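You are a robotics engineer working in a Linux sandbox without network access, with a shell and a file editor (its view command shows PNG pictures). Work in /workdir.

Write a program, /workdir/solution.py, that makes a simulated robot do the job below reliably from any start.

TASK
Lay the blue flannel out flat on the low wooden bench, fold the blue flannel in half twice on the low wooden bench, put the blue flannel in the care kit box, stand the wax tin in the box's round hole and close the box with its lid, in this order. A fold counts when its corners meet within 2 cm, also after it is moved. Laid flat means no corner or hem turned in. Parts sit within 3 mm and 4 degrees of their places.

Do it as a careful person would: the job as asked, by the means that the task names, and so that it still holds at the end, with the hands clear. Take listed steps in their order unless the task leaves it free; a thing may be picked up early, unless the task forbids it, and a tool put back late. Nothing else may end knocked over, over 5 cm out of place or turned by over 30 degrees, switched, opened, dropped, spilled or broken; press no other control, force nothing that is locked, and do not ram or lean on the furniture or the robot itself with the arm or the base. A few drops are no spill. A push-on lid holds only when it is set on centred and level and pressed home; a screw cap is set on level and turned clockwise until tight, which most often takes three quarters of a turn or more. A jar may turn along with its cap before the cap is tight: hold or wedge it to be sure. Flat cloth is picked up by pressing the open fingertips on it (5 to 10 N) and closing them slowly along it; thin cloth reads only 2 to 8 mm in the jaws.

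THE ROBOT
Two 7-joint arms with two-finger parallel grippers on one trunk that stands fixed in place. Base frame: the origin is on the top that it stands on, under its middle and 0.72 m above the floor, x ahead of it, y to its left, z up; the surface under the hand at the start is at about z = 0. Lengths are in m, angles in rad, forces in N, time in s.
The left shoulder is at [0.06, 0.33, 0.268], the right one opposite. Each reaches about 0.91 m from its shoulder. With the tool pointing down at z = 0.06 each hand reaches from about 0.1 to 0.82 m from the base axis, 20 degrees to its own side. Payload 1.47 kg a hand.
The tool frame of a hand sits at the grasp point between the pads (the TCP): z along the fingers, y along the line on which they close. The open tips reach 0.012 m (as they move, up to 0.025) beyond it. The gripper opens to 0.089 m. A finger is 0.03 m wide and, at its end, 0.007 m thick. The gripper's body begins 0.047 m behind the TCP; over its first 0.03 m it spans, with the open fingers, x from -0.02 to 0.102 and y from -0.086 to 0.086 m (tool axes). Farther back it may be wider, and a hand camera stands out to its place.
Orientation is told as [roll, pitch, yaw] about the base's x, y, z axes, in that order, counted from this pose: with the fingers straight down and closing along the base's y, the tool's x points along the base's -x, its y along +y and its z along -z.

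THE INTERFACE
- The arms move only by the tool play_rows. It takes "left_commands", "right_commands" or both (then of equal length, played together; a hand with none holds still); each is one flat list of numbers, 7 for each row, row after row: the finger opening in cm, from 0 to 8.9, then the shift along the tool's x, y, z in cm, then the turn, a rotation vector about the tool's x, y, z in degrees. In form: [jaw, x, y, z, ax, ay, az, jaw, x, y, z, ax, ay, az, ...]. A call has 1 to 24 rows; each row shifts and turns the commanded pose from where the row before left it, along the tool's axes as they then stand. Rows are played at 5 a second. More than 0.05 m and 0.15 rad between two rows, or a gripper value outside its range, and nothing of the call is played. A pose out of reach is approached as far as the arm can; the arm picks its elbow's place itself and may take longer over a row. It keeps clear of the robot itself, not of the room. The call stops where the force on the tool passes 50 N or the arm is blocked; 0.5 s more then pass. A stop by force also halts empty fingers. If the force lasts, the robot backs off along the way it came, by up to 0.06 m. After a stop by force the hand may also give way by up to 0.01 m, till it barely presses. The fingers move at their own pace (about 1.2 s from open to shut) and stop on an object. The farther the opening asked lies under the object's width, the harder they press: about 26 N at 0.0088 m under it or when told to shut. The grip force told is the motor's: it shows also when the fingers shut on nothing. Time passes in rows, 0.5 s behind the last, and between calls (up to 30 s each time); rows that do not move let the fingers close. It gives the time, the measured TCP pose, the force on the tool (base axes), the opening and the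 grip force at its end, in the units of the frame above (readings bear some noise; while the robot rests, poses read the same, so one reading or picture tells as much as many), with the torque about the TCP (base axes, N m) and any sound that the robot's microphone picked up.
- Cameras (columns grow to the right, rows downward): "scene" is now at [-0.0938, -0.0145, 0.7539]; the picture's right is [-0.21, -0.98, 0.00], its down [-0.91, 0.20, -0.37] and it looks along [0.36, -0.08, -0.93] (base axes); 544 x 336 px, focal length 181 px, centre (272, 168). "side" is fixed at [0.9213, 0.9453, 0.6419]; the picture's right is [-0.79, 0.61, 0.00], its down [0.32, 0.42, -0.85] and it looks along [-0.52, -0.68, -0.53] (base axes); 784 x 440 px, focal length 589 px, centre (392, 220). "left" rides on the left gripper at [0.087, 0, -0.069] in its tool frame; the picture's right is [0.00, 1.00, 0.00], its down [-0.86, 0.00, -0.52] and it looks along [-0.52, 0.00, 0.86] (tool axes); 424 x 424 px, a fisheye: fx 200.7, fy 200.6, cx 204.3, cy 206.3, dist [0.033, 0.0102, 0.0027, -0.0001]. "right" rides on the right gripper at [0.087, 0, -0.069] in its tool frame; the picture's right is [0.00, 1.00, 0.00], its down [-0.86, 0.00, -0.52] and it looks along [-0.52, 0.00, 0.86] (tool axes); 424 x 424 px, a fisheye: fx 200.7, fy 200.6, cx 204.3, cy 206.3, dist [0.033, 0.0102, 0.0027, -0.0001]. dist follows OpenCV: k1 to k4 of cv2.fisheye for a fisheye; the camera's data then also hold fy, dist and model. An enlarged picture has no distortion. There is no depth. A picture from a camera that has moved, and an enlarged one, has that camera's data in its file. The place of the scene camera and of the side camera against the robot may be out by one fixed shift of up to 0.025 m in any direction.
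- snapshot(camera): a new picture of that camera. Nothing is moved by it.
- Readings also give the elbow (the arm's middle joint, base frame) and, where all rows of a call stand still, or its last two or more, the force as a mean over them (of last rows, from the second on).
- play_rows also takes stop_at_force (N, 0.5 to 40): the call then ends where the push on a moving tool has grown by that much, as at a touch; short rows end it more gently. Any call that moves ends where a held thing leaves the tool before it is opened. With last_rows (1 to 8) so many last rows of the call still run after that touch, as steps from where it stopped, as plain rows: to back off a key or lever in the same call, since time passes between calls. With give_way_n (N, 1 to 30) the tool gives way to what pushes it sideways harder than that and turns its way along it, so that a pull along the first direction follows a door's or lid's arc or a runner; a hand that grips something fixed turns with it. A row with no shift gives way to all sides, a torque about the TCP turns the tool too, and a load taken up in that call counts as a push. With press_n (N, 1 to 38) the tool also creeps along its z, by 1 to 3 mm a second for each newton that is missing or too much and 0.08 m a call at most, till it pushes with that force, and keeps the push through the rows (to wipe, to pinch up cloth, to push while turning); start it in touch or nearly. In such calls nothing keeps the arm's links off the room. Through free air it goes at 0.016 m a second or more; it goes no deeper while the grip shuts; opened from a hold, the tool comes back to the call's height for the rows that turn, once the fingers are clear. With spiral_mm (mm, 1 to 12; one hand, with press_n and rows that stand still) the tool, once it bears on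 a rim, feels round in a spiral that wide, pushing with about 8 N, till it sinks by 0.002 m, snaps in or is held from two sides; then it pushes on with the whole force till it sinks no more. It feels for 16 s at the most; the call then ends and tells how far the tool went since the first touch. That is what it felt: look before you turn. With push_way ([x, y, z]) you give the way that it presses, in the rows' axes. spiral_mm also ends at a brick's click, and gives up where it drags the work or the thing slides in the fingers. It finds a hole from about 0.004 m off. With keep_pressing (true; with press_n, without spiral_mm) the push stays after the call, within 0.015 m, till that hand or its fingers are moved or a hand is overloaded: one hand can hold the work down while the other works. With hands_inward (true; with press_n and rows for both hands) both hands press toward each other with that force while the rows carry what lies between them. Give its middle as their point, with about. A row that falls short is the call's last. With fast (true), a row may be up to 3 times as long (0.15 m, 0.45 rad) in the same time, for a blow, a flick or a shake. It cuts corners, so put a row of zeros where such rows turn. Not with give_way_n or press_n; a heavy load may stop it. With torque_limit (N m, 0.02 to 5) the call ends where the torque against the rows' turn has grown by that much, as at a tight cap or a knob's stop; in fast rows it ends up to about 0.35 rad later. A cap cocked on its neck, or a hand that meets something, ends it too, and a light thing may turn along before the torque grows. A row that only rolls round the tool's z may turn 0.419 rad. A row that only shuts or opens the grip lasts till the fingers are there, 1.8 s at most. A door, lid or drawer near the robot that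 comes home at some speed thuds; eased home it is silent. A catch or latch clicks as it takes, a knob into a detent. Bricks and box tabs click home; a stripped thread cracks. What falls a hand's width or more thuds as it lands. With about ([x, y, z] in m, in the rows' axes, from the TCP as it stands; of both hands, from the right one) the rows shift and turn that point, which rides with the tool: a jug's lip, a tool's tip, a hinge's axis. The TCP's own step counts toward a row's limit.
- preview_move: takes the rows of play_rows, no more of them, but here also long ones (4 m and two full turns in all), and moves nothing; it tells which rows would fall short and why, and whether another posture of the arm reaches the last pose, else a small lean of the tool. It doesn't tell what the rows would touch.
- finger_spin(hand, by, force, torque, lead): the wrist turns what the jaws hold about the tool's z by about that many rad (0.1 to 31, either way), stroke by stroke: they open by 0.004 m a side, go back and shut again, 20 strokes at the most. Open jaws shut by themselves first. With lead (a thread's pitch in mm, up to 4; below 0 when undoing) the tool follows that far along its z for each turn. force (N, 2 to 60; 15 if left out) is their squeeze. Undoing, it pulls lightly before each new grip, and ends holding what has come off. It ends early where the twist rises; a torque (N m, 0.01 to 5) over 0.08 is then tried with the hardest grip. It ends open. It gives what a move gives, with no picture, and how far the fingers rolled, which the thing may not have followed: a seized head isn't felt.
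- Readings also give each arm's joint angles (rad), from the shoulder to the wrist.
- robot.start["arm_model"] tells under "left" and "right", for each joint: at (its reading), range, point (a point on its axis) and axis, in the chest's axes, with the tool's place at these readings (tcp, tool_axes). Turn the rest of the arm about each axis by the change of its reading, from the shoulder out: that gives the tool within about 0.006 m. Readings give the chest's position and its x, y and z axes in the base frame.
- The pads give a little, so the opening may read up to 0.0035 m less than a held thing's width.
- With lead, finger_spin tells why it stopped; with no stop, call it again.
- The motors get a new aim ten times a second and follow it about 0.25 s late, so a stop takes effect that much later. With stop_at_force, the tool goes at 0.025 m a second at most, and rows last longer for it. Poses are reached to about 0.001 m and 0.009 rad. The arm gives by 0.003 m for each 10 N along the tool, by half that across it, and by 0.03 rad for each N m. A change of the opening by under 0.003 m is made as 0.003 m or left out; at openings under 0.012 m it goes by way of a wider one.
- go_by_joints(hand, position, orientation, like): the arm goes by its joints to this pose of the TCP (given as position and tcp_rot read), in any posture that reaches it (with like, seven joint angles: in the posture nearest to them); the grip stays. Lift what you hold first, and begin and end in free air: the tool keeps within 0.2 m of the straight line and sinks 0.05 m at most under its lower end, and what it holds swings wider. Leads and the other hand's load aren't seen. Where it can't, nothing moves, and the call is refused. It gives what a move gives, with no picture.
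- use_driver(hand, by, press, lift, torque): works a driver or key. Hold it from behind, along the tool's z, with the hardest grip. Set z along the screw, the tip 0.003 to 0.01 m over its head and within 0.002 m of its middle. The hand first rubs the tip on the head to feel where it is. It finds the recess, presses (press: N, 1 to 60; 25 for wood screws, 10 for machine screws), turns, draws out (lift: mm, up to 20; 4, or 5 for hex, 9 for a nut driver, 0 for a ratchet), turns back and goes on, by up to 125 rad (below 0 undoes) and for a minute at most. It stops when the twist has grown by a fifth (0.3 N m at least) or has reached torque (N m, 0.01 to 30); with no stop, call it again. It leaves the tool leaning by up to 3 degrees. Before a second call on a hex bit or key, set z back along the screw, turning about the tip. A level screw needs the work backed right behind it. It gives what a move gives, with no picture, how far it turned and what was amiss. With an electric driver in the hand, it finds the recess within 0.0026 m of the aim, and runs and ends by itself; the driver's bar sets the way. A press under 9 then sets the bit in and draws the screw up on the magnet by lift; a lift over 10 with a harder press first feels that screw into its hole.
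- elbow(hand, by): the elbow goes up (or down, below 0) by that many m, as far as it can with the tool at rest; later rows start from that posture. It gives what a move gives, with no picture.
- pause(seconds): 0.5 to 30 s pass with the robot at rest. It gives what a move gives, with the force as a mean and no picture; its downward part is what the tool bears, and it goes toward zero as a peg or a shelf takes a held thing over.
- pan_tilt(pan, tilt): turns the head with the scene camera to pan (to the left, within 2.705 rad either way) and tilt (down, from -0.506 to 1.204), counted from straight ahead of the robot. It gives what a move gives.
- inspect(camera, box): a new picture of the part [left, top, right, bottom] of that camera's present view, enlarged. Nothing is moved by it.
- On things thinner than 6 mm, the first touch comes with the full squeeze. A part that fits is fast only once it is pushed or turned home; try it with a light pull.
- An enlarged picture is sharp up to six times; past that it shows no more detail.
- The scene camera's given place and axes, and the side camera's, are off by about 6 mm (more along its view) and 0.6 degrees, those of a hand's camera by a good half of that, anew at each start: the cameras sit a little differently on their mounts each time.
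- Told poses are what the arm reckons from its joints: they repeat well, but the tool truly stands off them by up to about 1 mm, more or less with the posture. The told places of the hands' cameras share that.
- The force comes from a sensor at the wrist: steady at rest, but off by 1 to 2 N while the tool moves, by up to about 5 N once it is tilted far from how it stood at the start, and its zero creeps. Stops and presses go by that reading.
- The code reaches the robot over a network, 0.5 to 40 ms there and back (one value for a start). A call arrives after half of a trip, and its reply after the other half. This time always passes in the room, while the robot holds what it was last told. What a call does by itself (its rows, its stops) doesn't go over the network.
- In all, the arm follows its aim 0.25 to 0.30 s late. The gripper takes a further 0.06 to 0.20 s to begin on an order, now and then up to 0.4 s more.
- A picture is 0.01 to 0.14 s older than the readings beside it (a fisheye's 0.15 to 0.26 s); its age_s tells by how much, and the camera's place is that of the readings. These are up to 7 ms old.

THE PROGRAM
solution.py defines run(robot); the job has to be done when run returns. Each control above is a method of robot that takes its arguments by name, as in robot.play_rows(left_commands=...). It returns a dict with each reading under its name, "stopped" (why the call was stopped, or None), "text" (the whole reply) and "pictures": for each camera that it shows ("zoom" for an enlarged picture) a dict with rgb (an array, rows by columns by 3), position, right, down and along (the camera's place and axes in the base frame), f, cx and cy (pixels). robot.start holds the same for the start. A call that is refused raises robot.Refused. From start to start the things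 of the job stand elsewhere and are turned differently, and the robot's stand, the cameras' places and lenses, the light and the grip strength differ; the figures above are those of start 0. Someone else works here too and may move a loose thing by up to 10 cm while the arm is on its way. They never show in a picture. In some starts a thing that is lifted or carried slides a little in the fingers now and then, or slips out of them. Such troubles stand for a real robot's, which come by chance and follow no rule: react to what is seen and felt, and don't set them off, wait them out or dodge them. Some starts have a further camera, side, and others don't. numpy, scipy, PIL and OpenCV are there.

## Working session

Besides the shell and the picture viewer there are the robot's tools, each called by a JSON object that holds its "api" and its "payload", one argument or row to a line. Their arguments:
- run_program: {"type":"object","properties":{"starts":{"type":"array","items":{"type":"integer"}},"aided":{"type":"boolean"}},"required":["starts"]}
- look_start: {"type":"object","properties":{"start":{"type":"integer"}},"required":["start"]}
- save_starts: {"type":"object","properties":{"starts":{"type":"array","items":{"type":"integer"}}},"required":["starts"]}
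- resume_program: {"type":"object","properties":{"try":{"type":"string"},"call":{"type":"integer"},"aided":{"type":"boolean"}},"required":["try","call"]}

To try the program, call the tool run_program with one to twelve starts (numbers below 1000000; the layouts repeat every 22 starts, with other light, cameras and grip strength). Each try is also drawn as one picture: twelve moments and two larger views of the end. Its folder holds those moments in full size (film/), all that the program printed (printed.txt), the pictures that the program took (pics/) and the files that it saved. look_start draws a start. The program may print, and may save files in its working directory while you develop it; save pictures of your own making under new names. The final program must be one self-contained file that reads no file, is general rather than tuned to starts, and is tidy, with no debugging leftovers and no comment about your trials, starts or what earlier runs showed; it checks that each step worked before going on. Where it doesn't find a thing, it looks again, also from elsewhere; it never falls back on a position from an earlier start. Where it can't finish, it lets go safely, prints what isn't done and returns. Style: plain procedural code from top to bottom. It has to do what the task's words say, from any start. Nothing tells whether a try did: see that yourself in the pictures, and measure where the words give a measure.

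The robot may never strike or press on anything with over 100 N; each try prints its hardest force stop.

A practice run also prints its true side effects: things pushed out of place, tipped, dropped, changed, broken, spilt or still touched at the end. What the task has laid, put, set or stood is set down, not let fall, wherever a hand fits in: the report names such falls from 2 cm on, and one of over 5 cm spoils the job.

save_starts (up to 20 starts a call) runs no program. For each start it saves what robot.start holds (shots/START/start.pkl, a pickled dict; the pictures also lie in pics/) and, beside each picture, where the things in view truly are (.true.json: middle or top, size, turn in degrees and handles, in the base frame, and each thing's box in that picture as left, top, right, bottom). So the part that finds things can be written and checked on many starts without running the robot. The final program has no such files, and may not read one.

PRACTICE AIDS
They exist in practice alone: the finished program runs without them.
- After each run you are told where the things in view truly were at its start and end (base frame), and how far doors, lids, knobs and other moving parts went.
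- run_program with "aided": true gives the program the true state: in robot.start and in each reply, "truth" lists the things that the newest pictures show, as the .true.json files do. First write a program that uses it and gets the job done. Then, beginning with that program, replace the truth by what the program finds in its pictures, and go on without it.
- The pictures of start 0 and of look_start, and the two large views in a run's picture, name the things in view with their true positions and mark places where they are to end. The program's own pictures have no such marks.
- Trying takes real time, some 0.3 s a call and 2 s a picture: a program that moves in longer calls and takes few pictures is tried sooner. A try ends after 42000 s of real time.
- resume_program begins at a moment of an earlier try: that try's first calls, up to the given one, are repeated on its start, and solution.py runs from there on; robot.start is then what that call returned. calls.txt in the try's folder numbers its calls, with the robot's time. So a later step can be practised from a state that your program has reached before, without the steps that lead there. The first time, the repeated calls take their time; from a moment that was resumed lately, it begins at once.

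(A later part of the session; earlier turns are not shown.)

```bash
cd /workdir && cat src/clothvis.py src/plan.py; cat src/e10.py; cat mkvar.py; cat ed.py
```

```text
# ---------------------------------------------------------------- seeing the flannel

def tints(image):
    """Logarithms of green to red and of blue to green: colour, whatever the brightness."""
    image = cv2.GaussianBlur(image, (0, 0), 0.8) + 3
    return np.log(image[..., 1] / image[..., 0]), np.log(image[..., 2] / image[..., 1])


def cloth_mask(image, valid, least_blue):
    """The flannel in a top view: the bluish patch that holds the most plain blue."""
    green, blue = tints(image)
    core = valid & (blue > 0.03) & (green + blue > 0.15) & (image[..., 2] > 25)
    loose = (valid & (blue > least_blue) & (green + blue > -0.12)).astype(np.uint8)
    count, labels = cv2.connectedComponents(cv2.morphologyEx(loose, cv2.MORPH_OPEN, np.ones((2, 2))) & loose, connectivity=4)
    votes = np.bincount(labels[core], minlength=count)
    votes[0] = 0
    if votes.max() < 300:
        return np.zeros_like(loose)
    mask = cv2.dilate((labels == votes.argmax()).astype(np.uint8), np.ones((3, 3))) & loose
    outlines = cv2.findContours(mask, cv2.RETR_EXTERNAL, cv2.CHAIN_APPROX_NONE)[0]
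    return cv2.drawContours(np.zeros_like(mask), [max(outlines, key=cv2.contourArea)], -1, 1, cv2.FILLED)


def outline_of(mask, points):
    """The outline of a mask in the base frame, counter-clockwise, a point every millimetre."""
    cells = max(cv2.findContours(mask, cv2.RETR_EXTERNAL, cv2.CHAIN_APPROX_NONE)[0], key=len)[:, 0]
    line = gaussian_filter1d(points[cells[:, 1], cells[:, 0], :2], 1.0, axis=0, mode="wrap")
    if cross(line, np.roll(line, -1, 0)).sum() < 0:
        line = line[::-1]
    line = np.vstack([line, line[:1]])
    run = np.r_[0, np.cumsum(np.linalg.norm(np.diff(line, axis=0), axis=1))]
    at = np.arange(0, run[-1], 0.001)
    return np.stack([np.interp(at, run, line[:, 0]), np.interp(at, run, line[:, 1])], 1)


def cross(a, b):
    return a[..., 0] * b[..., 1] - a[..., 1] * b[..., 0]


def unit(v):
    return np.asarray(v, float) / (np.linalg.norm(v) + 1e-12)


def fit_line(points):
    """Middle, direction (from the first point to the last) and scatter of a run of points."""
    middle = points.mean(0)
    _, spread, axes = np.linalg.svd(points - middle, full_matrices=False)
    return middle, axes[0] * np.sign(axes[0] @ (points[-1] - points[0])), spread[1] / np.sqrt(len(points))


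def meet(p, d, q, e):
    return p + d * cross(q - p, e) / (cross(d, e) + 1e-12)


def cloth_view(pic, centre, half=0.3, z=0.002):
    """What one picture shows of the flannel, or None."""
    image, valid, points = top_view(pic, centre, half, z)
    least_blue = -0.13
    if "box" in AT:
        least_blue = np.where(point_gaps(points[..., :2], footprint("box")) < 0.004, 0.06, least_blue)
    mask = cloth_mask(image, valid, least_blue)
    if mask.sum() < 3000:
        return None
    outline = outline_of(mask, points)
    cells = np.round((outline - points[0, 0, :2]) / 0.001).astype(int).clip(0, len(mask) - 1)
    rim = cv2.erode(valid.astype(np.uint8), np.ones((7, 7)), borderValue=0)[cells[:, 0], cells[:, 1]] == 0
    return {"pic": pic, "eye": frame(pic)[0], "mask": mask, "points": points, "outline": outline, "rim": rim,
            "whole": not rim.any(), "area": mask.sum() * 1e-6, "centre": points[mask > 0][:, :2].mean(0)}


def straight_run(line, k, way):
    """The outline as it leaves its point k one way: a place on it, its direction, and for how many millimetres it is straight."""
    middle, direction, _ = fit_line(line[(k + way * np.arange(3, 17)) % len(line)])
    for length in range(20, 64, 4):
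        longer = fit_line(line[(k + way * np.arange(3, length + 1)) % len(line)])
        if longer[2] > 0.0006 + 4e-6 * length:
            return middle, direction, length - 4
        if length <= 32:
            middle, direction, _ = longer
    return middle, direction, 60


def tips_of(view):
    """The pointed places of the outline, each with the two hems that leave it, counter-clockwise first."""
    line = view["outline"]
    back, ahead = line - np.roll(line, 9, 0), np.roll(line, -9, 0) - line
    turn = np.arctan2(cross(back, ahead), (back * ahead).sum(1))
    tips = []
    for k in np.flatnonzero((turn > 0.65) & (turn == maximum_filter1d(turn, 17, mode="wrap")) & ~view["rim"]):
        (p, d, run_d), (q, e, run_e) = straight_run(line, k, 1), straight_run(line, k, -1)
        point, angle = meet(p, d, q, e), np.degrees(np.arccos(np.clip(d @ e, -1, 1)))
        blunt = np.linalg.norm(point - line[k])
        doubt = max(angle - 95, 0) / 25 + 600 * min(blunt, 0.01) - min(run_d, run_e) / 60
        tips.append({"point": point if blunt < 0.008 else line[k], "hems": np.array([d, e]), "runs": (run_d, run_e), "doubt": doubt, "eye": view["eye"]})
    return tips


def crossing(eyes, points):
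    """Where the rays from these eyes through these points of the bench meet, and by how much they miss each other."""
    ways = np.c_[points, np.full(len(points), 0.002)] - eyes
    ways /= np.linalg.norm(ways, axis=1)[:, None]
    across = np.eye(3) - ways[:, :, None] * ways[:, None]
    point = np.linalg.solve(across.sum(0) + np.diag([0, 0, 1e-4]), np.einsum("kij,kj->i", across, eyes))
    return point, np.linalg.norm(np.einsum("kij,kj->ki", across, point - eyes), axis=1).max()


def likely_corners(views):
    """The tips that several views show, the least doubtful first: a true corner lies on the bench, square and with straight
    hems, and the end of a fold doesn't."""
    groups = []
    for tip in sorted((tip for view in views for tip in tips_of(view)), key=lambda tip: tip["doubt"]):
        for group in groups:
            if (np.linalg.norm(group[0]["point"] - tip["point"]) < 0.014 and unit(group[0]["hems"].sum(0)) @ unit(tip["hems"].sum(0)) > 0.7
                    and not any(np.allclose(known["eye"], tip["eye"]) for known in group)):
                group.append(tip)
                break
        else:
            groups.append([tip])
    corners = []
    for group in (group for group in groups if len(group) > 1):
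        every = {key: np.array([tip[key] for tip in group]) for key in group[0]}
        point, miss = crossing(every["eye"], every["point"])
        doubt = np.median(every["doubt"]) + 250 * np.clip(point[2], 0.002, 0.014) + 500 * miss + len(views) - len(group) - 1
        corners.append({"point": point[:2], "hems": np.array([unit(hem) for hem in np.median(every["hems"], 0)]),
                        "runs": np.median(every["runs"], 0), "doubt": doubt})
    return sorted(corners, key=lambda corner: corner["doubt"])


def neighbours(corners, outline):
    """Pairs of corners that one hem may join, the likeliest first; each corner's side tells which of its hems that is."""
    line = gaussian_filter1d(outline, 4.0, axis=0, mode="wrap")
    at = [np.linalg.norm(line - corner["point"], axis=1).argmin() for corner in corners]
    pairs = []
    for (a, start), (b, end) in permutations(zip(corners, at), 2):
        count, chord = (end - start) % len(line), b["point"] - a["point"]
        path = np.vstack([a["point"], np.roll(line, -start, 0)[:count + 1], b["point"]])
        length, apart = np.linalg.norm(np.diff(path, axis=0), axis=1).sum(), np.linalg.norm(chord)
        straight = ramp(apart, 0.22, 0.27) * ramp(np.abs(cross(unit(chord), path - a["point"])).max(), 0.035, 0.015)
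        passed = sum(max(3.5 - corner["doubt"], 0) for corner, k in zip(corners, at) if 15 < (k - start) % len(line) < count - 15)
        misfit = max(length - 0.305, 0) * 60 + max(0.22 - length, 0) * 30 + max(apart - 0.3, 0) * 200
        pairs.append((a["doubt"] + b["doubt"] + misfit + passed - 3 * straight, dict(a, side=0), dict(b, side=1)))
    return sorted(pairs, key=lambda pair: pair[0])


def frame_of(view):
    """The corners of the smallest rectangle round the outline, counter-clockwise."""
    rough = cv2.boxPoints(cv2.minAreaRect((view["outline"] * 1000).astype(np.float32))).astype(float) / 1000
    return rough if cross(rough[1] - rough[0], rough[2] - rough[1]) > 0 else rough[::-1]


def corners_of(view):
    """The four tips of a flannel that lies squarely, counter-clockwise."""
    line, rough, corners = view["outline"], frame_of(view), []
    for k in range(4):
        way = unit(unit(rough[k] - rough[k - 1]) + unit(rough[k] - rough[k - 3]))
        far = line @ way
        tip = line[far > far.max() - 0.002].mean(0)
        corners.append(tip + way * (far.max() + 0.0013 - tip @ way))
    return np.array(corners)


def bluntness(view):
    """How far the outline stays, at its worst corner, from where the two edges next to that corner would meet."""
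    line, rough, gaps = view["outline"], frame_of(view), []
    for k in range(4):
        ways = [unit(rough[k - 3] - rough[k]), unit(rough[k - 1] - rough[k])]
        edges = []
        for way, inward in (ways, ways[::-1]):
            along, inside = (line - rough[k]) @ way, (line - rough[k]) @ inward
            near = (along > 0.018) & (along < 0.07) & (inside < np.minimum(0.8 * along, 0.035))
            edges += fit_line(line[near])[:2] if near.sum() > 15 else (rough[k], way)
        gaps.append(np.linalg.norm(line - meet(*edges), axis=1).min())
    return max(gaps)


def side_lengths(corners):
    return np.linalg.norm(np.roll(corners, -1, 0) - corners, axis=1)


def squarely(view):
    """Whether the outline has four corners and not much besides."""
    return bluntness(view) < 0.016 and inside(corners_of(view), view["outline"]) > -0.032


def folds_shown(view, slack=0.0):
    """How many neat folds the outline tells of: 0 where the flannel lies flat, None where it is neither flat nor neatly folded."""
    sides, share, gap = np.sort(side_lengths(corners_of(view))), view["area"] / SIDE**2, bluntness(view)
    short, long = np.sort(side_lengths(frame_of(view))[:2])
    log("shape", "share %.3f" % share, sides, "rect %.3f %.3f gap %.4f" % (short, long, gap))
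    if share > 0.965 and sides[0] > 0.2845 and gap < 0.008 + slack:
        return 0
    if 0.47 < share and short < 0.157 and 0.286 < sides[2] and long < 0.317 and gap < 0.012:
        return 1
    if 0.215 < share and long < 0.165 and gap < 0.016:
        return 2
    return None

# ---------------------------------------------------------------- where to work

# How the first fold is laid down: the fingertips' distance from their last place, their height, and how far the hands tip.
LANDING = ((0.205, 0.154, 0), (0.115, 0.11, 0.105), (0.025, 0.0205, 0.35), (0, 0.0095, 0.35))
CREASE_AHEAD = 0.066             # that last place lies this far ahead of the middle of the fold


def rectangle(centre, yaw, size):
    """Corners, counter-clockwise."""
    a, b = heading(yaw) * size[0] / 2, left_of(heading(yaw)) * size[1] / 2
    return np.asarray(centre)[..., None, :2] + np.stack([a + b, b - a, -a - b, a - b], -2)


def outside(shape, other):
    """How far the points of other lie beyond the best-parting edge of a convex, counter-clockwise shape."""
    edges = np.roll(shape, -1, -2) - shape
    edges = edges / np.linalg.norm(edges, axis=-1, keepdims=True)
    return cross(other[..., None, :, :] - shape[..., :, None, :], edges[..., :, None, :]).min(-1).max(-1)


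def inside(shape, other):
    """How far all points of other lie within a convex, counter-clockwise shape."""
    edges = np.roll(shape, -1, 0) - shape
    return (cross(edges[:, None], other[..., None, :, :] - shape[:, None]) / np.linalg.norm(edges, axis=1)[:, None]).min((-2, -1))


def shapes_gap(a, b):
    return np.maximum(outside(a, b), outside(b, a))


def footprint(name):
    return rectangle(AT[name], AT[name][2], BOX)


def things():
    """The outlines of all that stands on the bench but the flannel."""
    return [footprint("box"), footprint("lid"), rectangle(AT["tin"], 0, (2 * TIN_RADIUS,) * 2), rectangle((0, 0), 0, (0.18, 0.12)),
            *(rectangle(SHOULDER[hand], 0, (0.13, 0.13)) for hand in HANDS)]


def clearance(shapes):
    """How far convex shapes stay from the things on the bench, and inside the part of it that those things mark out."""
    bench = cv2.convexHull(np.vstack(things()).astype(np.float32))[:, 0].astype(float)
    return np.min([0.02 + inside(bench, shapes)] + [shapes_gap(shapes, thing) for thing in things()], 0)


def finger_room(p):
    """The gap between the fingers of a hand that stands on the bench and the things on it."""
    return min(shapes_gap(rectangle(p, p[3], (0.03, p[6] + 0.02)), thing) for thing in things())


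def point_gaps(points, shape):
    """How far each point lies outside a convex, counter-clockwise shape."""
    return outside(shape, points[..., None, :])


def places(yaws):
    """A grid of places in front of the robot, each with all these directions."""
    x, y, yaw = (g.ravel() for g in np.meshgrid(np.arange(0.24, 0.56, 0.01), np.arange(-0.3, 0.31, 0.01), yaws))
    return np.stack([x, y], 1), heading(yaw)


def work_place(trailing):
    """Where to lay the flannel: its middle and the direction from the right hand to the left. trailing is +1 where the
    flannel is to lie to the left of that direction, else -1."""
    centre, along = places(np.radians(np.arange(0, 181, 7.5)))
    across = along * SIDE / 2
    ahead = left_of(across)
    front, rear = (1.3, 1.0) if trailing > 0 else (1.0, 1.3)
    room = clearance(centre[:, None] + np.stack([across + front * ahead, front * ahead - across, -across - rear * ahead, across - rear * ahead], 1))
    back = trailing * ahead
    arms = np.min([pair_room(centre + 0.9 * across + k * back, centre - 0.9 * across + k * back) for k in (1.5, -0.9)], 0)
    for hand, sign in zip(HANDS, (1, -1)):
        arms = np.minimum(arms, 0.665 - np.linalg.norm(centre + 0.9 * sign * across + 1.5 * back - SHOULDER[hand], axis=1))
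    best = (np.minimum(room, arms + 0.015) + 0.1 * np.minimum(arms, 0.05) + 0.1 * np.minimum(room, 0.05)).argmax()
    log("work place", centre[best], along[best], "room", room[best], "arms", arms[best])
    return centre[best], along[best]


def drag_end(hand, anchor, start):
    """Where a hand can drag the flannel to, away from the anchor, so that it trails over free bench within the other hand's reach."""
    way = heading(np.radians(np.arange(0, 360, 5)))
    end, tail, side = anchor + 0.37 * way, anchor + 0.1 * way, 0.07 * left_of(way)
    room = clearance(np.stack([end + side, tail + side, tail - side, end - side], 1))
    arms = pair_room(end, tail) if hand == "left" else pair_room(tail, end)
    best = (np.minimum(np.minimum(room, arms), 0.03) - 0.05 * np.linalg.norm(end - start, axis=1)).argmax()
    log("drag end", hand, anchor, end[best], room[best], arms[best])
    return end[best]


def spun(vectors, turn):
    vectors = np.asarray(vectors)
    return vectors[..., :1] * heading(turn) + vectors[..., 1:] * left_of(heading(turn))


def arm_room(paths, period):
    """The room for both arms and wrists along paths, given by stop and by choice. The hands may be turned by whole periods."""
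    rooms = [pair_room(*(paths[hand][..., :2] + 0.3 * toward_of(paths[hand]) for hand in HANDS)).min(0)]
    for hand, path in paths.items():
        turns = wrist_turn(hand, path)
        rooms.append(0.12 * (2.85 - np.ptp(turns, axis=0) / 2 - np.abs(wrap((turns.max(0) + turns.min(0)) / 2, period))))
    return np.min(rooms, 0)


def toward_box(way):
    """The direction across a way that leads toward the box."""
    return left_of(way) * np.sign(left_of(way) @ way_into_box()[1])[..., None]


def room_for_second(middle, way):
    """The room that a first fold which lies here leaves for the second, when both hands carry its end next to the box to the other."""
    out = toward_box(way)
    paths = {hand: np.array([pose(middle + along * out + 0.067 * sign * left_of(out), 0.01, angle_of(-sign * left_of(out)), 0) for along in (0.13, -0.14)])
             for hand, sign in zip(HANDS, (1, -1))}
    return arm_room(paths, 2 * np.pi), shapes_gap(rectangle(middle + 0.158 * out, angle_of(out), (0.05, 0.17)), footprint("box"))


def way_into_box():
    """The middle of the felt, and the way to it over the box's near wall."""
    forward = heading(AT["box"][2])
    return AT["box"][:2] - 0.035 * left_of(forward), forward * np.sign(forward @ AT["box"][:2])


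def landing_places(grips):
    """Where to lay the first fold down, the roomiest first: its middle, the way from there to its crease, and how far the hands
    turn meanwhile. The hem that the hands held should come to lie on top."""
    pivot, across = (grips["left"][:2] + grips["right"][:2]) / 2, grips["left"][:2] - grips["right"][:2]
    turns = angle_of(across) + np.radians(np.arange(-67.5, 68, 7.5))
    middle, way = places(np.r_[turns - np.pi / 2, turns + np.pi / 2])
    turn, length = wrap(angle_of(left_of(way)) - angle_of(across), np.pi), np.linalg.norm(across) + 0.03
    paths = {hand: np.array([np.broadcast_to(grip, (len(turn), 7))] + [
        pose(middle + (CREASE_AHEAD - behind) * way + spun(grip[:2] - pivot, turn), z, grip[3] + turn, 0, tip * way)
        for behind, z, tip in (LANDING[0], (-0.03, 0.01, LANDING[-1][2]))]) for hand, grip in grips.items()}
    rooms = np.array([clearance(rectangle(middle - 0.01 * way, angle_of(way), (0.19, length))), arm_room(paths, np.pi),
                      shapes_gap(rectangle(middle + 0.1 * way, angle_of(way), (0.14, length)), footprint("box")), *room_for_second(middle, way)])
    merit = (3 * np.minimum(rooms.min(0), 0.02) + 0.2 * np.minimum(rooms, 0.04).sum(0) + 0.01 * toward_box(way) @ way_into_box()[1]
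             + 0.0025 * cross(way, toward_box(way)) - 0.015 * (spun(way, -turn) @ AT["hem"] > 0.5) - 0.003 * np.abs(turn))
    for best in np.argsort(-merit)[[0, 3, 10, 30, 60, 100, 200, 400]]:
        log("landing", middle[best], "way %.0f turn %.0f" % (np.degrees(angle_of(way[best])), np.degrees(turn[best])), rooms[:, best])
        yield middle[best], way[best], turn[best]

def trial_gather(view):
    (across, along), felt = AT["creases"], way_into_box()[0]
    corner = corners_of(view)[(corners_of(view) @ (across + along)).argmin()]
    start = best_turn("left", leaned("left", pose(corner + 0.012 * across + 0.052 * along, 0.02, angle_of(across), 0.013)))
    travel({"left": changed(start, z=0.08)})
    for jaws in ((*[0.013] * 4, *np.linspace(0.013, 0.053, 7), 0.053), (*[0.053] * 4, *np.linspace(0.053, 0.03, 5), 0.03, 0.03)):
        track = [with_opening(changed(start, xy=start[:2] - along * (jaw - start[6]) / 2), jaw) for jaw in jaws]
        come_down({"left": track[0]})
        play({"left": track}, press_n=6)
        note_side("wiping")
        move({"left": changed(measured("left"), z=0.08)}, step=0.015)
        note_side("wiped")


def run(robot):
    ROBOT.update(robot.start, robot=robot)
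    k = int(np.linalg.norm(np.array(XVAR) - (robot.start["left_position"] + robot.start["right_position"]), axis=1).argmin())
    V.update({"steps": 1, "bites": (0.044, 0.028, 0.044, 0.028) if k % 3 == 2 else (0.028, 0.028, 0.044, 0.028), "asides": (0.012, 0.05, 0.1)})
    STAT.append("bite%s" % V["bites"][0])
    try:
        survey()
        view = lay_flat()
        view = advance(fold_first, view, 0, 1)
        view = advance(fold_second, view, 1, 2)
        view = advance(into_box, view, 2, BOXED)
        press_end(view)
        trial_gather(view)
    except (GivenUp, Undone, *MISHAPS) as reason:
        note_trouble(reason)
    log("STAT", *STAT)
import pickle,sys
S=[int(a) for a in sys.argv[1:]]
d={}
for i,s in enumerate(S):
    st=pickle.load(open(f'shots/{s}/start.pkl','rb'))
    d[i]=[round(float(v),3) for v in st['left_position']+st['right_position']]
print(list(d.values()))
def sub(path, old, new, count=1):
    path='/workdir/src/'+path+'.py'; s=open(path).read()
    assert old in s, (path, old[:60])
    open(path,'w').write(s.replace(old,new,count))
def cut(path, start, end, new):
    path='/workdir/src/'+path+'.py'; s=open(path).read(); a=s.index(start); b=s.index(end,a) if end else len(s)
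    open(path,'w').write(s[:a]+new+s[b:])
```

```bash
cd /workdir && for s in runs/*075_start* ; do :; done; ls runs | tail -14; for d in runs/075_start*; do echo == $d; awk '/STAT/{f=1} f' $d/log.txt | grep -A6 "hem [lr] axis" | cut -c1-260; done 2>/dev/null | head -120
```

```text
074_start195
074_start197
075_start199
075_start200
075_start201
075_start204
075_start205
075_start206
075_start208
075_start210
075_start211
075_start213
075_start214
075_start218
== runs/075_start199
 219s s1 a0.51 [2 5] o0.51 z12: hem l axis14 far-301 l(z-0.5 Fz11.8 Fo-0.2 inner0.52) r(z-2.7 Fz12.0 Fo-1.2 inner0.63) l6.6/r6.3 
    lifted w4.6/5.9 top34 0(-5 3 z1) 1(-256 -1 z15) 2(-255 5 z21) 3(-5 3 z3) l4.6/r5.9 
    down w4.6/5.9 top33 0(-4 3 z1) 1(-47 -4 z14) 2(-47 1 z20) 3(-3 4 z3) 
    released w23.4/24.1 top21 0(-4 3 z1) 1(-29 -4 z21) 2(-13 -1 z21) 3(-3 5 z3) 
    left w52.8/52.8 top18 0(0 4 z1) 1(-10 -2 z16) 2(-1 0 z14) 3(-0 5 z2) 
 259s s2 a0.27 [19] o0.27 z18: L159 0(3 2 z1) 1(-7 -4 z16) 2(2 -1 z14) 3(3 3 z2) l5.3 
    scooped w5.3 top37 0(2 2 z1) 1(-7 -4 z16) 2(2 -2 z15) 3(2 4 z2) 
== runs/075_start200
 256s s1 a0.51 [3 7] o0.51 z11: hem l axis18 far-298 l(z-1.7 Fz12.5 Fo-2.2 inner0.64) r(z-2.0 Fz12.4 Fo-1.5 inner0.65) l3.6/r6.7 
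    lifted w3.6/6.4 top41 0(-9 -1 z1) 1(-251 -9 z21) 2(-252 2 z26) 3(-9 -0 z4) l3.6/r6.4 
    down w3.6/6.4 top40 0(-8 -2 z1) 1(-45 -10 z19) 2(-45 1 z25) 3(-8 -1 z4) 
    released w23.5/24.4 top21 0(-8 -2 z1) 1(-27 -9 z19) 2(-6 -4 z20) 3(-8 -0 z5) 
    left w52.4/52.4 top20 0(-6 -1 z1) 1(-7 -8 z16) 2(6 -4 z12) 3(-6 -0 z3) 
 295s s2 a0.27 [16] o0.26 z20: L159 0(-3 2 z1) 1(-4 -5 z16) 2(9 -1 z12) 3(-3 3 z3) l11.2 
    scooped w11.2 top21 0(-3 1 z1) 1(-2 -4 z16) 2(8 0 z14) 3(-3 3 z4) 
== runs/075_start201
 250s s1 a0.52 [3 4] o0.51 z12: hem l axis14 far-300 l(z-1.7 Fz12.3 Fo-1.8 inner0.62) r(z-2.3 Fz13.0 Fo-1.7 inner0.64) l4.5/r6.7 
    lifted w4.0/6.5 top40 0(-11 5 z1) 1(-265 1 z8) 2(-254 4 z23) 3(-12 4 z4) l4.0/r6.5 
    down w4.0/6.5 top38 0(-9 4 z1) 1(-58 -1 z9) 2(-47 1 z22) 3(-9 3 z5) 
    released w24.0/24.5 top20 0(-8 4 z1) 1(-4 -3 z15) 2(2 -2 z17) 3(-9 3 z3) 
    left w53.5/52.7 top19 0(-6 3 z1) 1(3 -2 z9) 2(9 -2 z8) 3(-6 4 z3) 
 290s s2 a0.27 [17] o0.27 z19: L158 0(-6 2 z1) 1(4 -3 z9) 2(9 -2 z8) 3(-6 3 z3) l6.5 
    scooped w6.5 top27 0(-6 2 z1) 1(3 -2 z9) 2(9 -2 z8) 3(-6 2 z3) 
== runs/075_start204
 296s s1 a0.52 [3 6] o0.52 z11: hem l axis15 far-302 l(z-1.3 Fz11.7 Fo-0.5 inner0.52) r(z-2.2 Fz12.9 Fo-1.7 inner0.64) l3.6/r4.4 
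    lifted w3.6/4.4 top43 0(-12 2 z2) 1(-258 -4 z24) 2(-258 5 z33) 3(-10 2 z3) l3.6/r4.4 
    down w3.6/4.4 top40 0(-11 3 z2) 1(-45 -8 z22) 2(-46 2 z31) 3(-9 2 z4) 
    released w23.6/23.6 top22 0(-12 2 z1) 1(-23 -10 z22) 2(-3 -5 z20) 3(-9 3 z3) 
    left w53.2/52.8 top20 0(-10 3 z1) 1(-3 -8 z15) 2(5 -3 z12) 3(-7 5 z2) 
 333s s2 a0.28 [20] o0.27 z20: L160 0(-6 4 z1) 1(1 -7 z15) 2(9 -3 z12) 3(-4 6 z2) l4.7 
    scooped w4.7 top30 0(-7 3 z1) 1(2 -6 z14) 2(10 -2 z11) 3(-5 5 z3) 
== runs/075_start205
 220s s1 a0.52 [2 4] o0.52 z11: hem l axis12 far-300 l(z-1.6 Fz12.8 Fo-1.7 inner0.74) r(z-2.2 Fz11.8 Fo-1.0 inner0.60) l4.1/r4.9 
    lifted w4.1/4.9 top40 0(-12 2 z1) 1(-263 1 z7) 2(-255 4 z23) 3(-11 1 z3) l4.1/r4.9 
    down w4.1/4.9 top39 0(-11 2 z1) 1(-57 -1 z8) 2(-46 1 z22) 3(-11 2 z4) 
    released w24.1/23.5 top21 0(-11 2 z1) 1(-4 -2 z17) 2(1 1 z19) 3(-11 2 z3) 
    left w52.5/52.8 top18 0(-11 2 z1) 1(3 -1 z9) 2(7 2 z8) 3(-11 2 z3) 
 261s s2 a0.27 [19] o0.27 z18: L158 0(-8 1 z1) 1(6 -2 z9) 2(10 0 z8) 3(-8 1 z3) l4.9 
    scooped w4.9 top29 0(-8 0 z1) 1(6 -2 z9) 2(9 1 z9) 3(-8 1 z3) 
== runs/075_start206
 206s s1 a0.52 [5 6] o0.52 z10: hem l axis15 far-298 l(z-1.6 Fz12.9 Fo-1.4 inner0.62) r(z-2.1 Fz12.1 Fo-1.4 inner0.57) l9.6/r5.3 
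    lifted w4.0/5.3 top40 0(-13 -1 z1) 1(-263 -7 z7) 2(-252 1 z25) 3(-11 -0 z6) l4.0/r5.3 
    down w4.0/5.3 top39 0(-12 -1 z1) 1(-58 -6 z8) 2(-46 3 z24) 3(-10 -1 z6) 
    released w24.1/24.1 top21 0(-12 -1 z1) 1(-3 -5 z12) 2(3 -1 z15) 3(-10 -0 z5) 
    left w52.5/53.1 top18 0(-11 -0 z1) 1(2 -4 z9) 2(7 0 z9) 3(-8 1 z3) 
 245s s2 a0.28 [19] o0.27 z18: L159 0(-8 0 z1) 1(5 -3 z9) 2(9 1 z9) 3(-6 2 z3) l4.3 
    scooped w4.3 top29 0(-8 -0 z1) 1(6 -2 z11) 2(10 1 z11) 3(-7 1 z5) 
== runs/075_start208
 276s s1 a0.52 [2 7] o0.51 z10: hem l axis10 far-300 l(z-1.1 Fz12.3 Fo-1.4 inner0.55) r(z-2.2 Fz10.4 Fo-0.6 inner0.53) l4.4/r4.4 
    lifted w4.4/4.4 top41 0(-11 2 z1) 1(-255 -2 z17) 2(-256 8 z20) 3(-11 2 z3) l4.1/r4.4 
    down w4.1/4.4 top40 0(-11 2 z1) 1(-48 -8 z16) 2(-49 1 z19) 3(-11 2 z3) 
    released w24.4/24.4 top24 0(-11 3 z1) 1(-32 -4 z19) 2(-10 2 z21) 3(-10 3 z3) 
    left w52.9/52.9 top24 0(-9 4 z1) 1(-12 2 z14) 2(2 6 z12) 3(-10 5 z3) 
 314s s2 a0.27 [16] o0.26 z24: L158 0(-2 -0 z1) 1(-5 -3 z14) 2(10 2 z12) 3(-2 1 z3) l6.3 
    scooped w6.3 top25 0(-3 0 z1) 1(-4 -4 z14) 2(9 2 z12) 3(-3 1 z3) 
== runs/075_start210
 346s s1 a0.53 [2 4] o0.52 z9: hem l axis13 far-303 l(z-0.6 Fz11.9 Fo-1.2 inner0.56) r(z-1.7 Fz12.7 Fo-1.3 inner0.63) l6.0/r4.8 
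    lifted w6.0/4.0 top40 0(-14 4 z1) 1(-254 -1 z23) 2(-257 4 z25) 3(-13 5 z3) l6.0/r4.0 
    down w6.0/4.0 top40 0(-14 4 z1) 1(-46 -2 z22) 2(-47 2 z24) 3(-13 5 z4) 
    released w24.0/24.0 top23 0(-16 5 z1) 1(-12 -9 z23) 2(6 -4 z14) 3(-13 6 z2) 
    left w53.6/52.8 top19 0(-16 5 z1) 1(1 -5 z14) 2(6 -2 z12) 3(-12 8 z2) 
 388s s2 a0.28 [26] o0.28 z19: L163 0(-11 4 z1) 1(6 -7 z14) 2(12 -4 z12) 3(-7 7 z2) l10.8 
    scooped w10.8 top33 0(-10 3 z1) 1(6 -6 z14) 2(12 -3 z12) 3(-8 6 z2) 
== runs/075_start211
 219s s1 a0.52 [3 6] o0.51 z12: hem l axis13 far-300 l(z-2.0 Fz12.6 Fo-1.8 inner0.66) r(z-2.3 Fz11.8 Fo-0.3 inner0.64) l4.0/r6.4 
    lifted w3.6/6.0 top40 0(-12 4 z1) 1(-266 -7 z7) 2(-255 2 z24) 3(-11 4 z2) l3.6/r6.0 
    down w4.0/6.0 top40 0(-10 3 z1) 1(-58 -8 z8) 2(-46 -0 z25) 3(-8 4 z3) 
    released w24.0/24.0 top20 0(-10 3 z1) 1(0 -5 z15) 2(6 -3 z19) 3(-8 5 z2) 
    left w52.8/52.8 top18 0(-9 3 z1) 1(7 -4 z11) 2(12 -1 z11) 3(-7 5 z3) 
 258s s2 a0.28 [23] o0.27 z18: L159 0(-10 3 z1) 1(7 -5 z11) 2(11 -2 z11) 3(-8 4 z3) l5.2 
    scooped w5.2 top27 0(-9 2 z1) 1(6 -4 z10) 2(11 -1 z10) 3(-8 4 z3) 
== runs/075_start213
 295s s1 a0.51 [4 8] o0.51 z12: hem l axis12 far-296 l(z-1.9 Fz12.0 Fo-1.9 inner0.63) r(z-2.1 Fz12.1 Fo-1.3 inner0.55) l7.8/r5.9 
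    lifted w3.7/4.8 top40 0(-9 1 z1) 1(-261 -6 z9) 2(-250 1 z24) 3(-12 1 z7) l3.7/r4.8 
    down w3.7/4.8 top39 0(-7 1 z1) 1(-60 -7 z11) 2(-48 0 z24) 3(-11 1 z10) 
    released w24.4/24.1 top21 0(-7 1 z1) 1(-1 -5 z13) 2(3 -2 z19) 3(-10 1 z3) 
    left w52.9/52.9 top19 0(-4 1 z1) 1(5 -3 z9) 2(13 -1 z10) 3(-7 3 z2) 
 335s s2 a0.27 [22] o0.26 z19: L160 0(-6 1 z1) 1(3 -3 z9) 2(11 -1 z10) 3(-9 3 z2) l6.3 
    scooped w6.3 top27 0(-7 1 z1) 1(4 -3 z9) 2(12 -0 z10) 3(-9 2 z2) 
== runs/075_start214
 214s s1 a0.52 [5 5] o0.52 z11: hem l axis14 far-300 l(z-1.9 Fz12.9 Fo-1.2 inner0.82) r(z-2.7 Fz11.2 Fo-1.3 inner0.63) l3.5/r5.9 
    lifted w3.5/5.9 top40 0(-11 -3 z1) 1(-265 -15 z14) 2(-255 -1 z24) 3(-9 -0 z3) l3.5/r5.9 
    down w3.5/5.9 top41 0(-10 -4 z1) 1(-58 -14 z15) 2(-47 -0 z25) 3(-8 0 z3) 
    released w23.4/24.1 top21 0(-11 -3 z1) 1(1 -5 z14) 2(9 0 z10) 3(-8 1 z3) 
    left w53.2/52.8 top18 0(-8 -3 z1) 1(10 -5 z7) 2(14 -1 z5) 3(-5 1 z3) 
 255s s2 a0.28 [23] o0.28 z18: L159 0(-11 -1 z1) 1(7 -3 z7) 2(11 1 z5) 3(-8 3 z3) l7.3 
    scooped w7.3 top31 0(-11 -2 z1) 1(8 -2 z6) 2(12 2 z4) 3(-9 1 z3) 
== runs/075_start218
 227s s1 a0.52 [2 4] o0.52 z9: hem l axis14 far-300 l(z-1.3 Fz13.0 Fo-0.8 inner0.53) r(z-2.0 Fz11.4 Fo-0.6 inner0.50) l4.1/r5.9 
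    lifted w4.1/5.9 top41 0(-11 3 z1) 1(-263 0 z8) 2(-254 3 z24) 3(-9 3 z3) l4.1/r5.9 
    down w4.1/5.9 top38 0(-8 3 z1) 1(-58 -1 z7) 2(-47 0 z21) 3(-7 1 z3) 
    released w24.0/24.0 top20 0(-8 3 z1) 1(-5 -2 z18) 2(-1 -2 z20) 3(-7 2 z3) 
    left w53.2/53.2 top17 0(-7 3 z1) 1(2 0 z12) 2(6 0 z12) 3(-5 3 z3) 
 268s s2 a0.27 [17] o0.27 z17: L158 0(-6 1 z1) 1(3 -2 z12) 2(7 -2 z12) 3(-4 2 z3) l5.9 
    scooped w5.9 top25 0(-6 1 z1) 1(3 -2 z13) 2(8 -1 z13) 3(-4 2 z3) 
```

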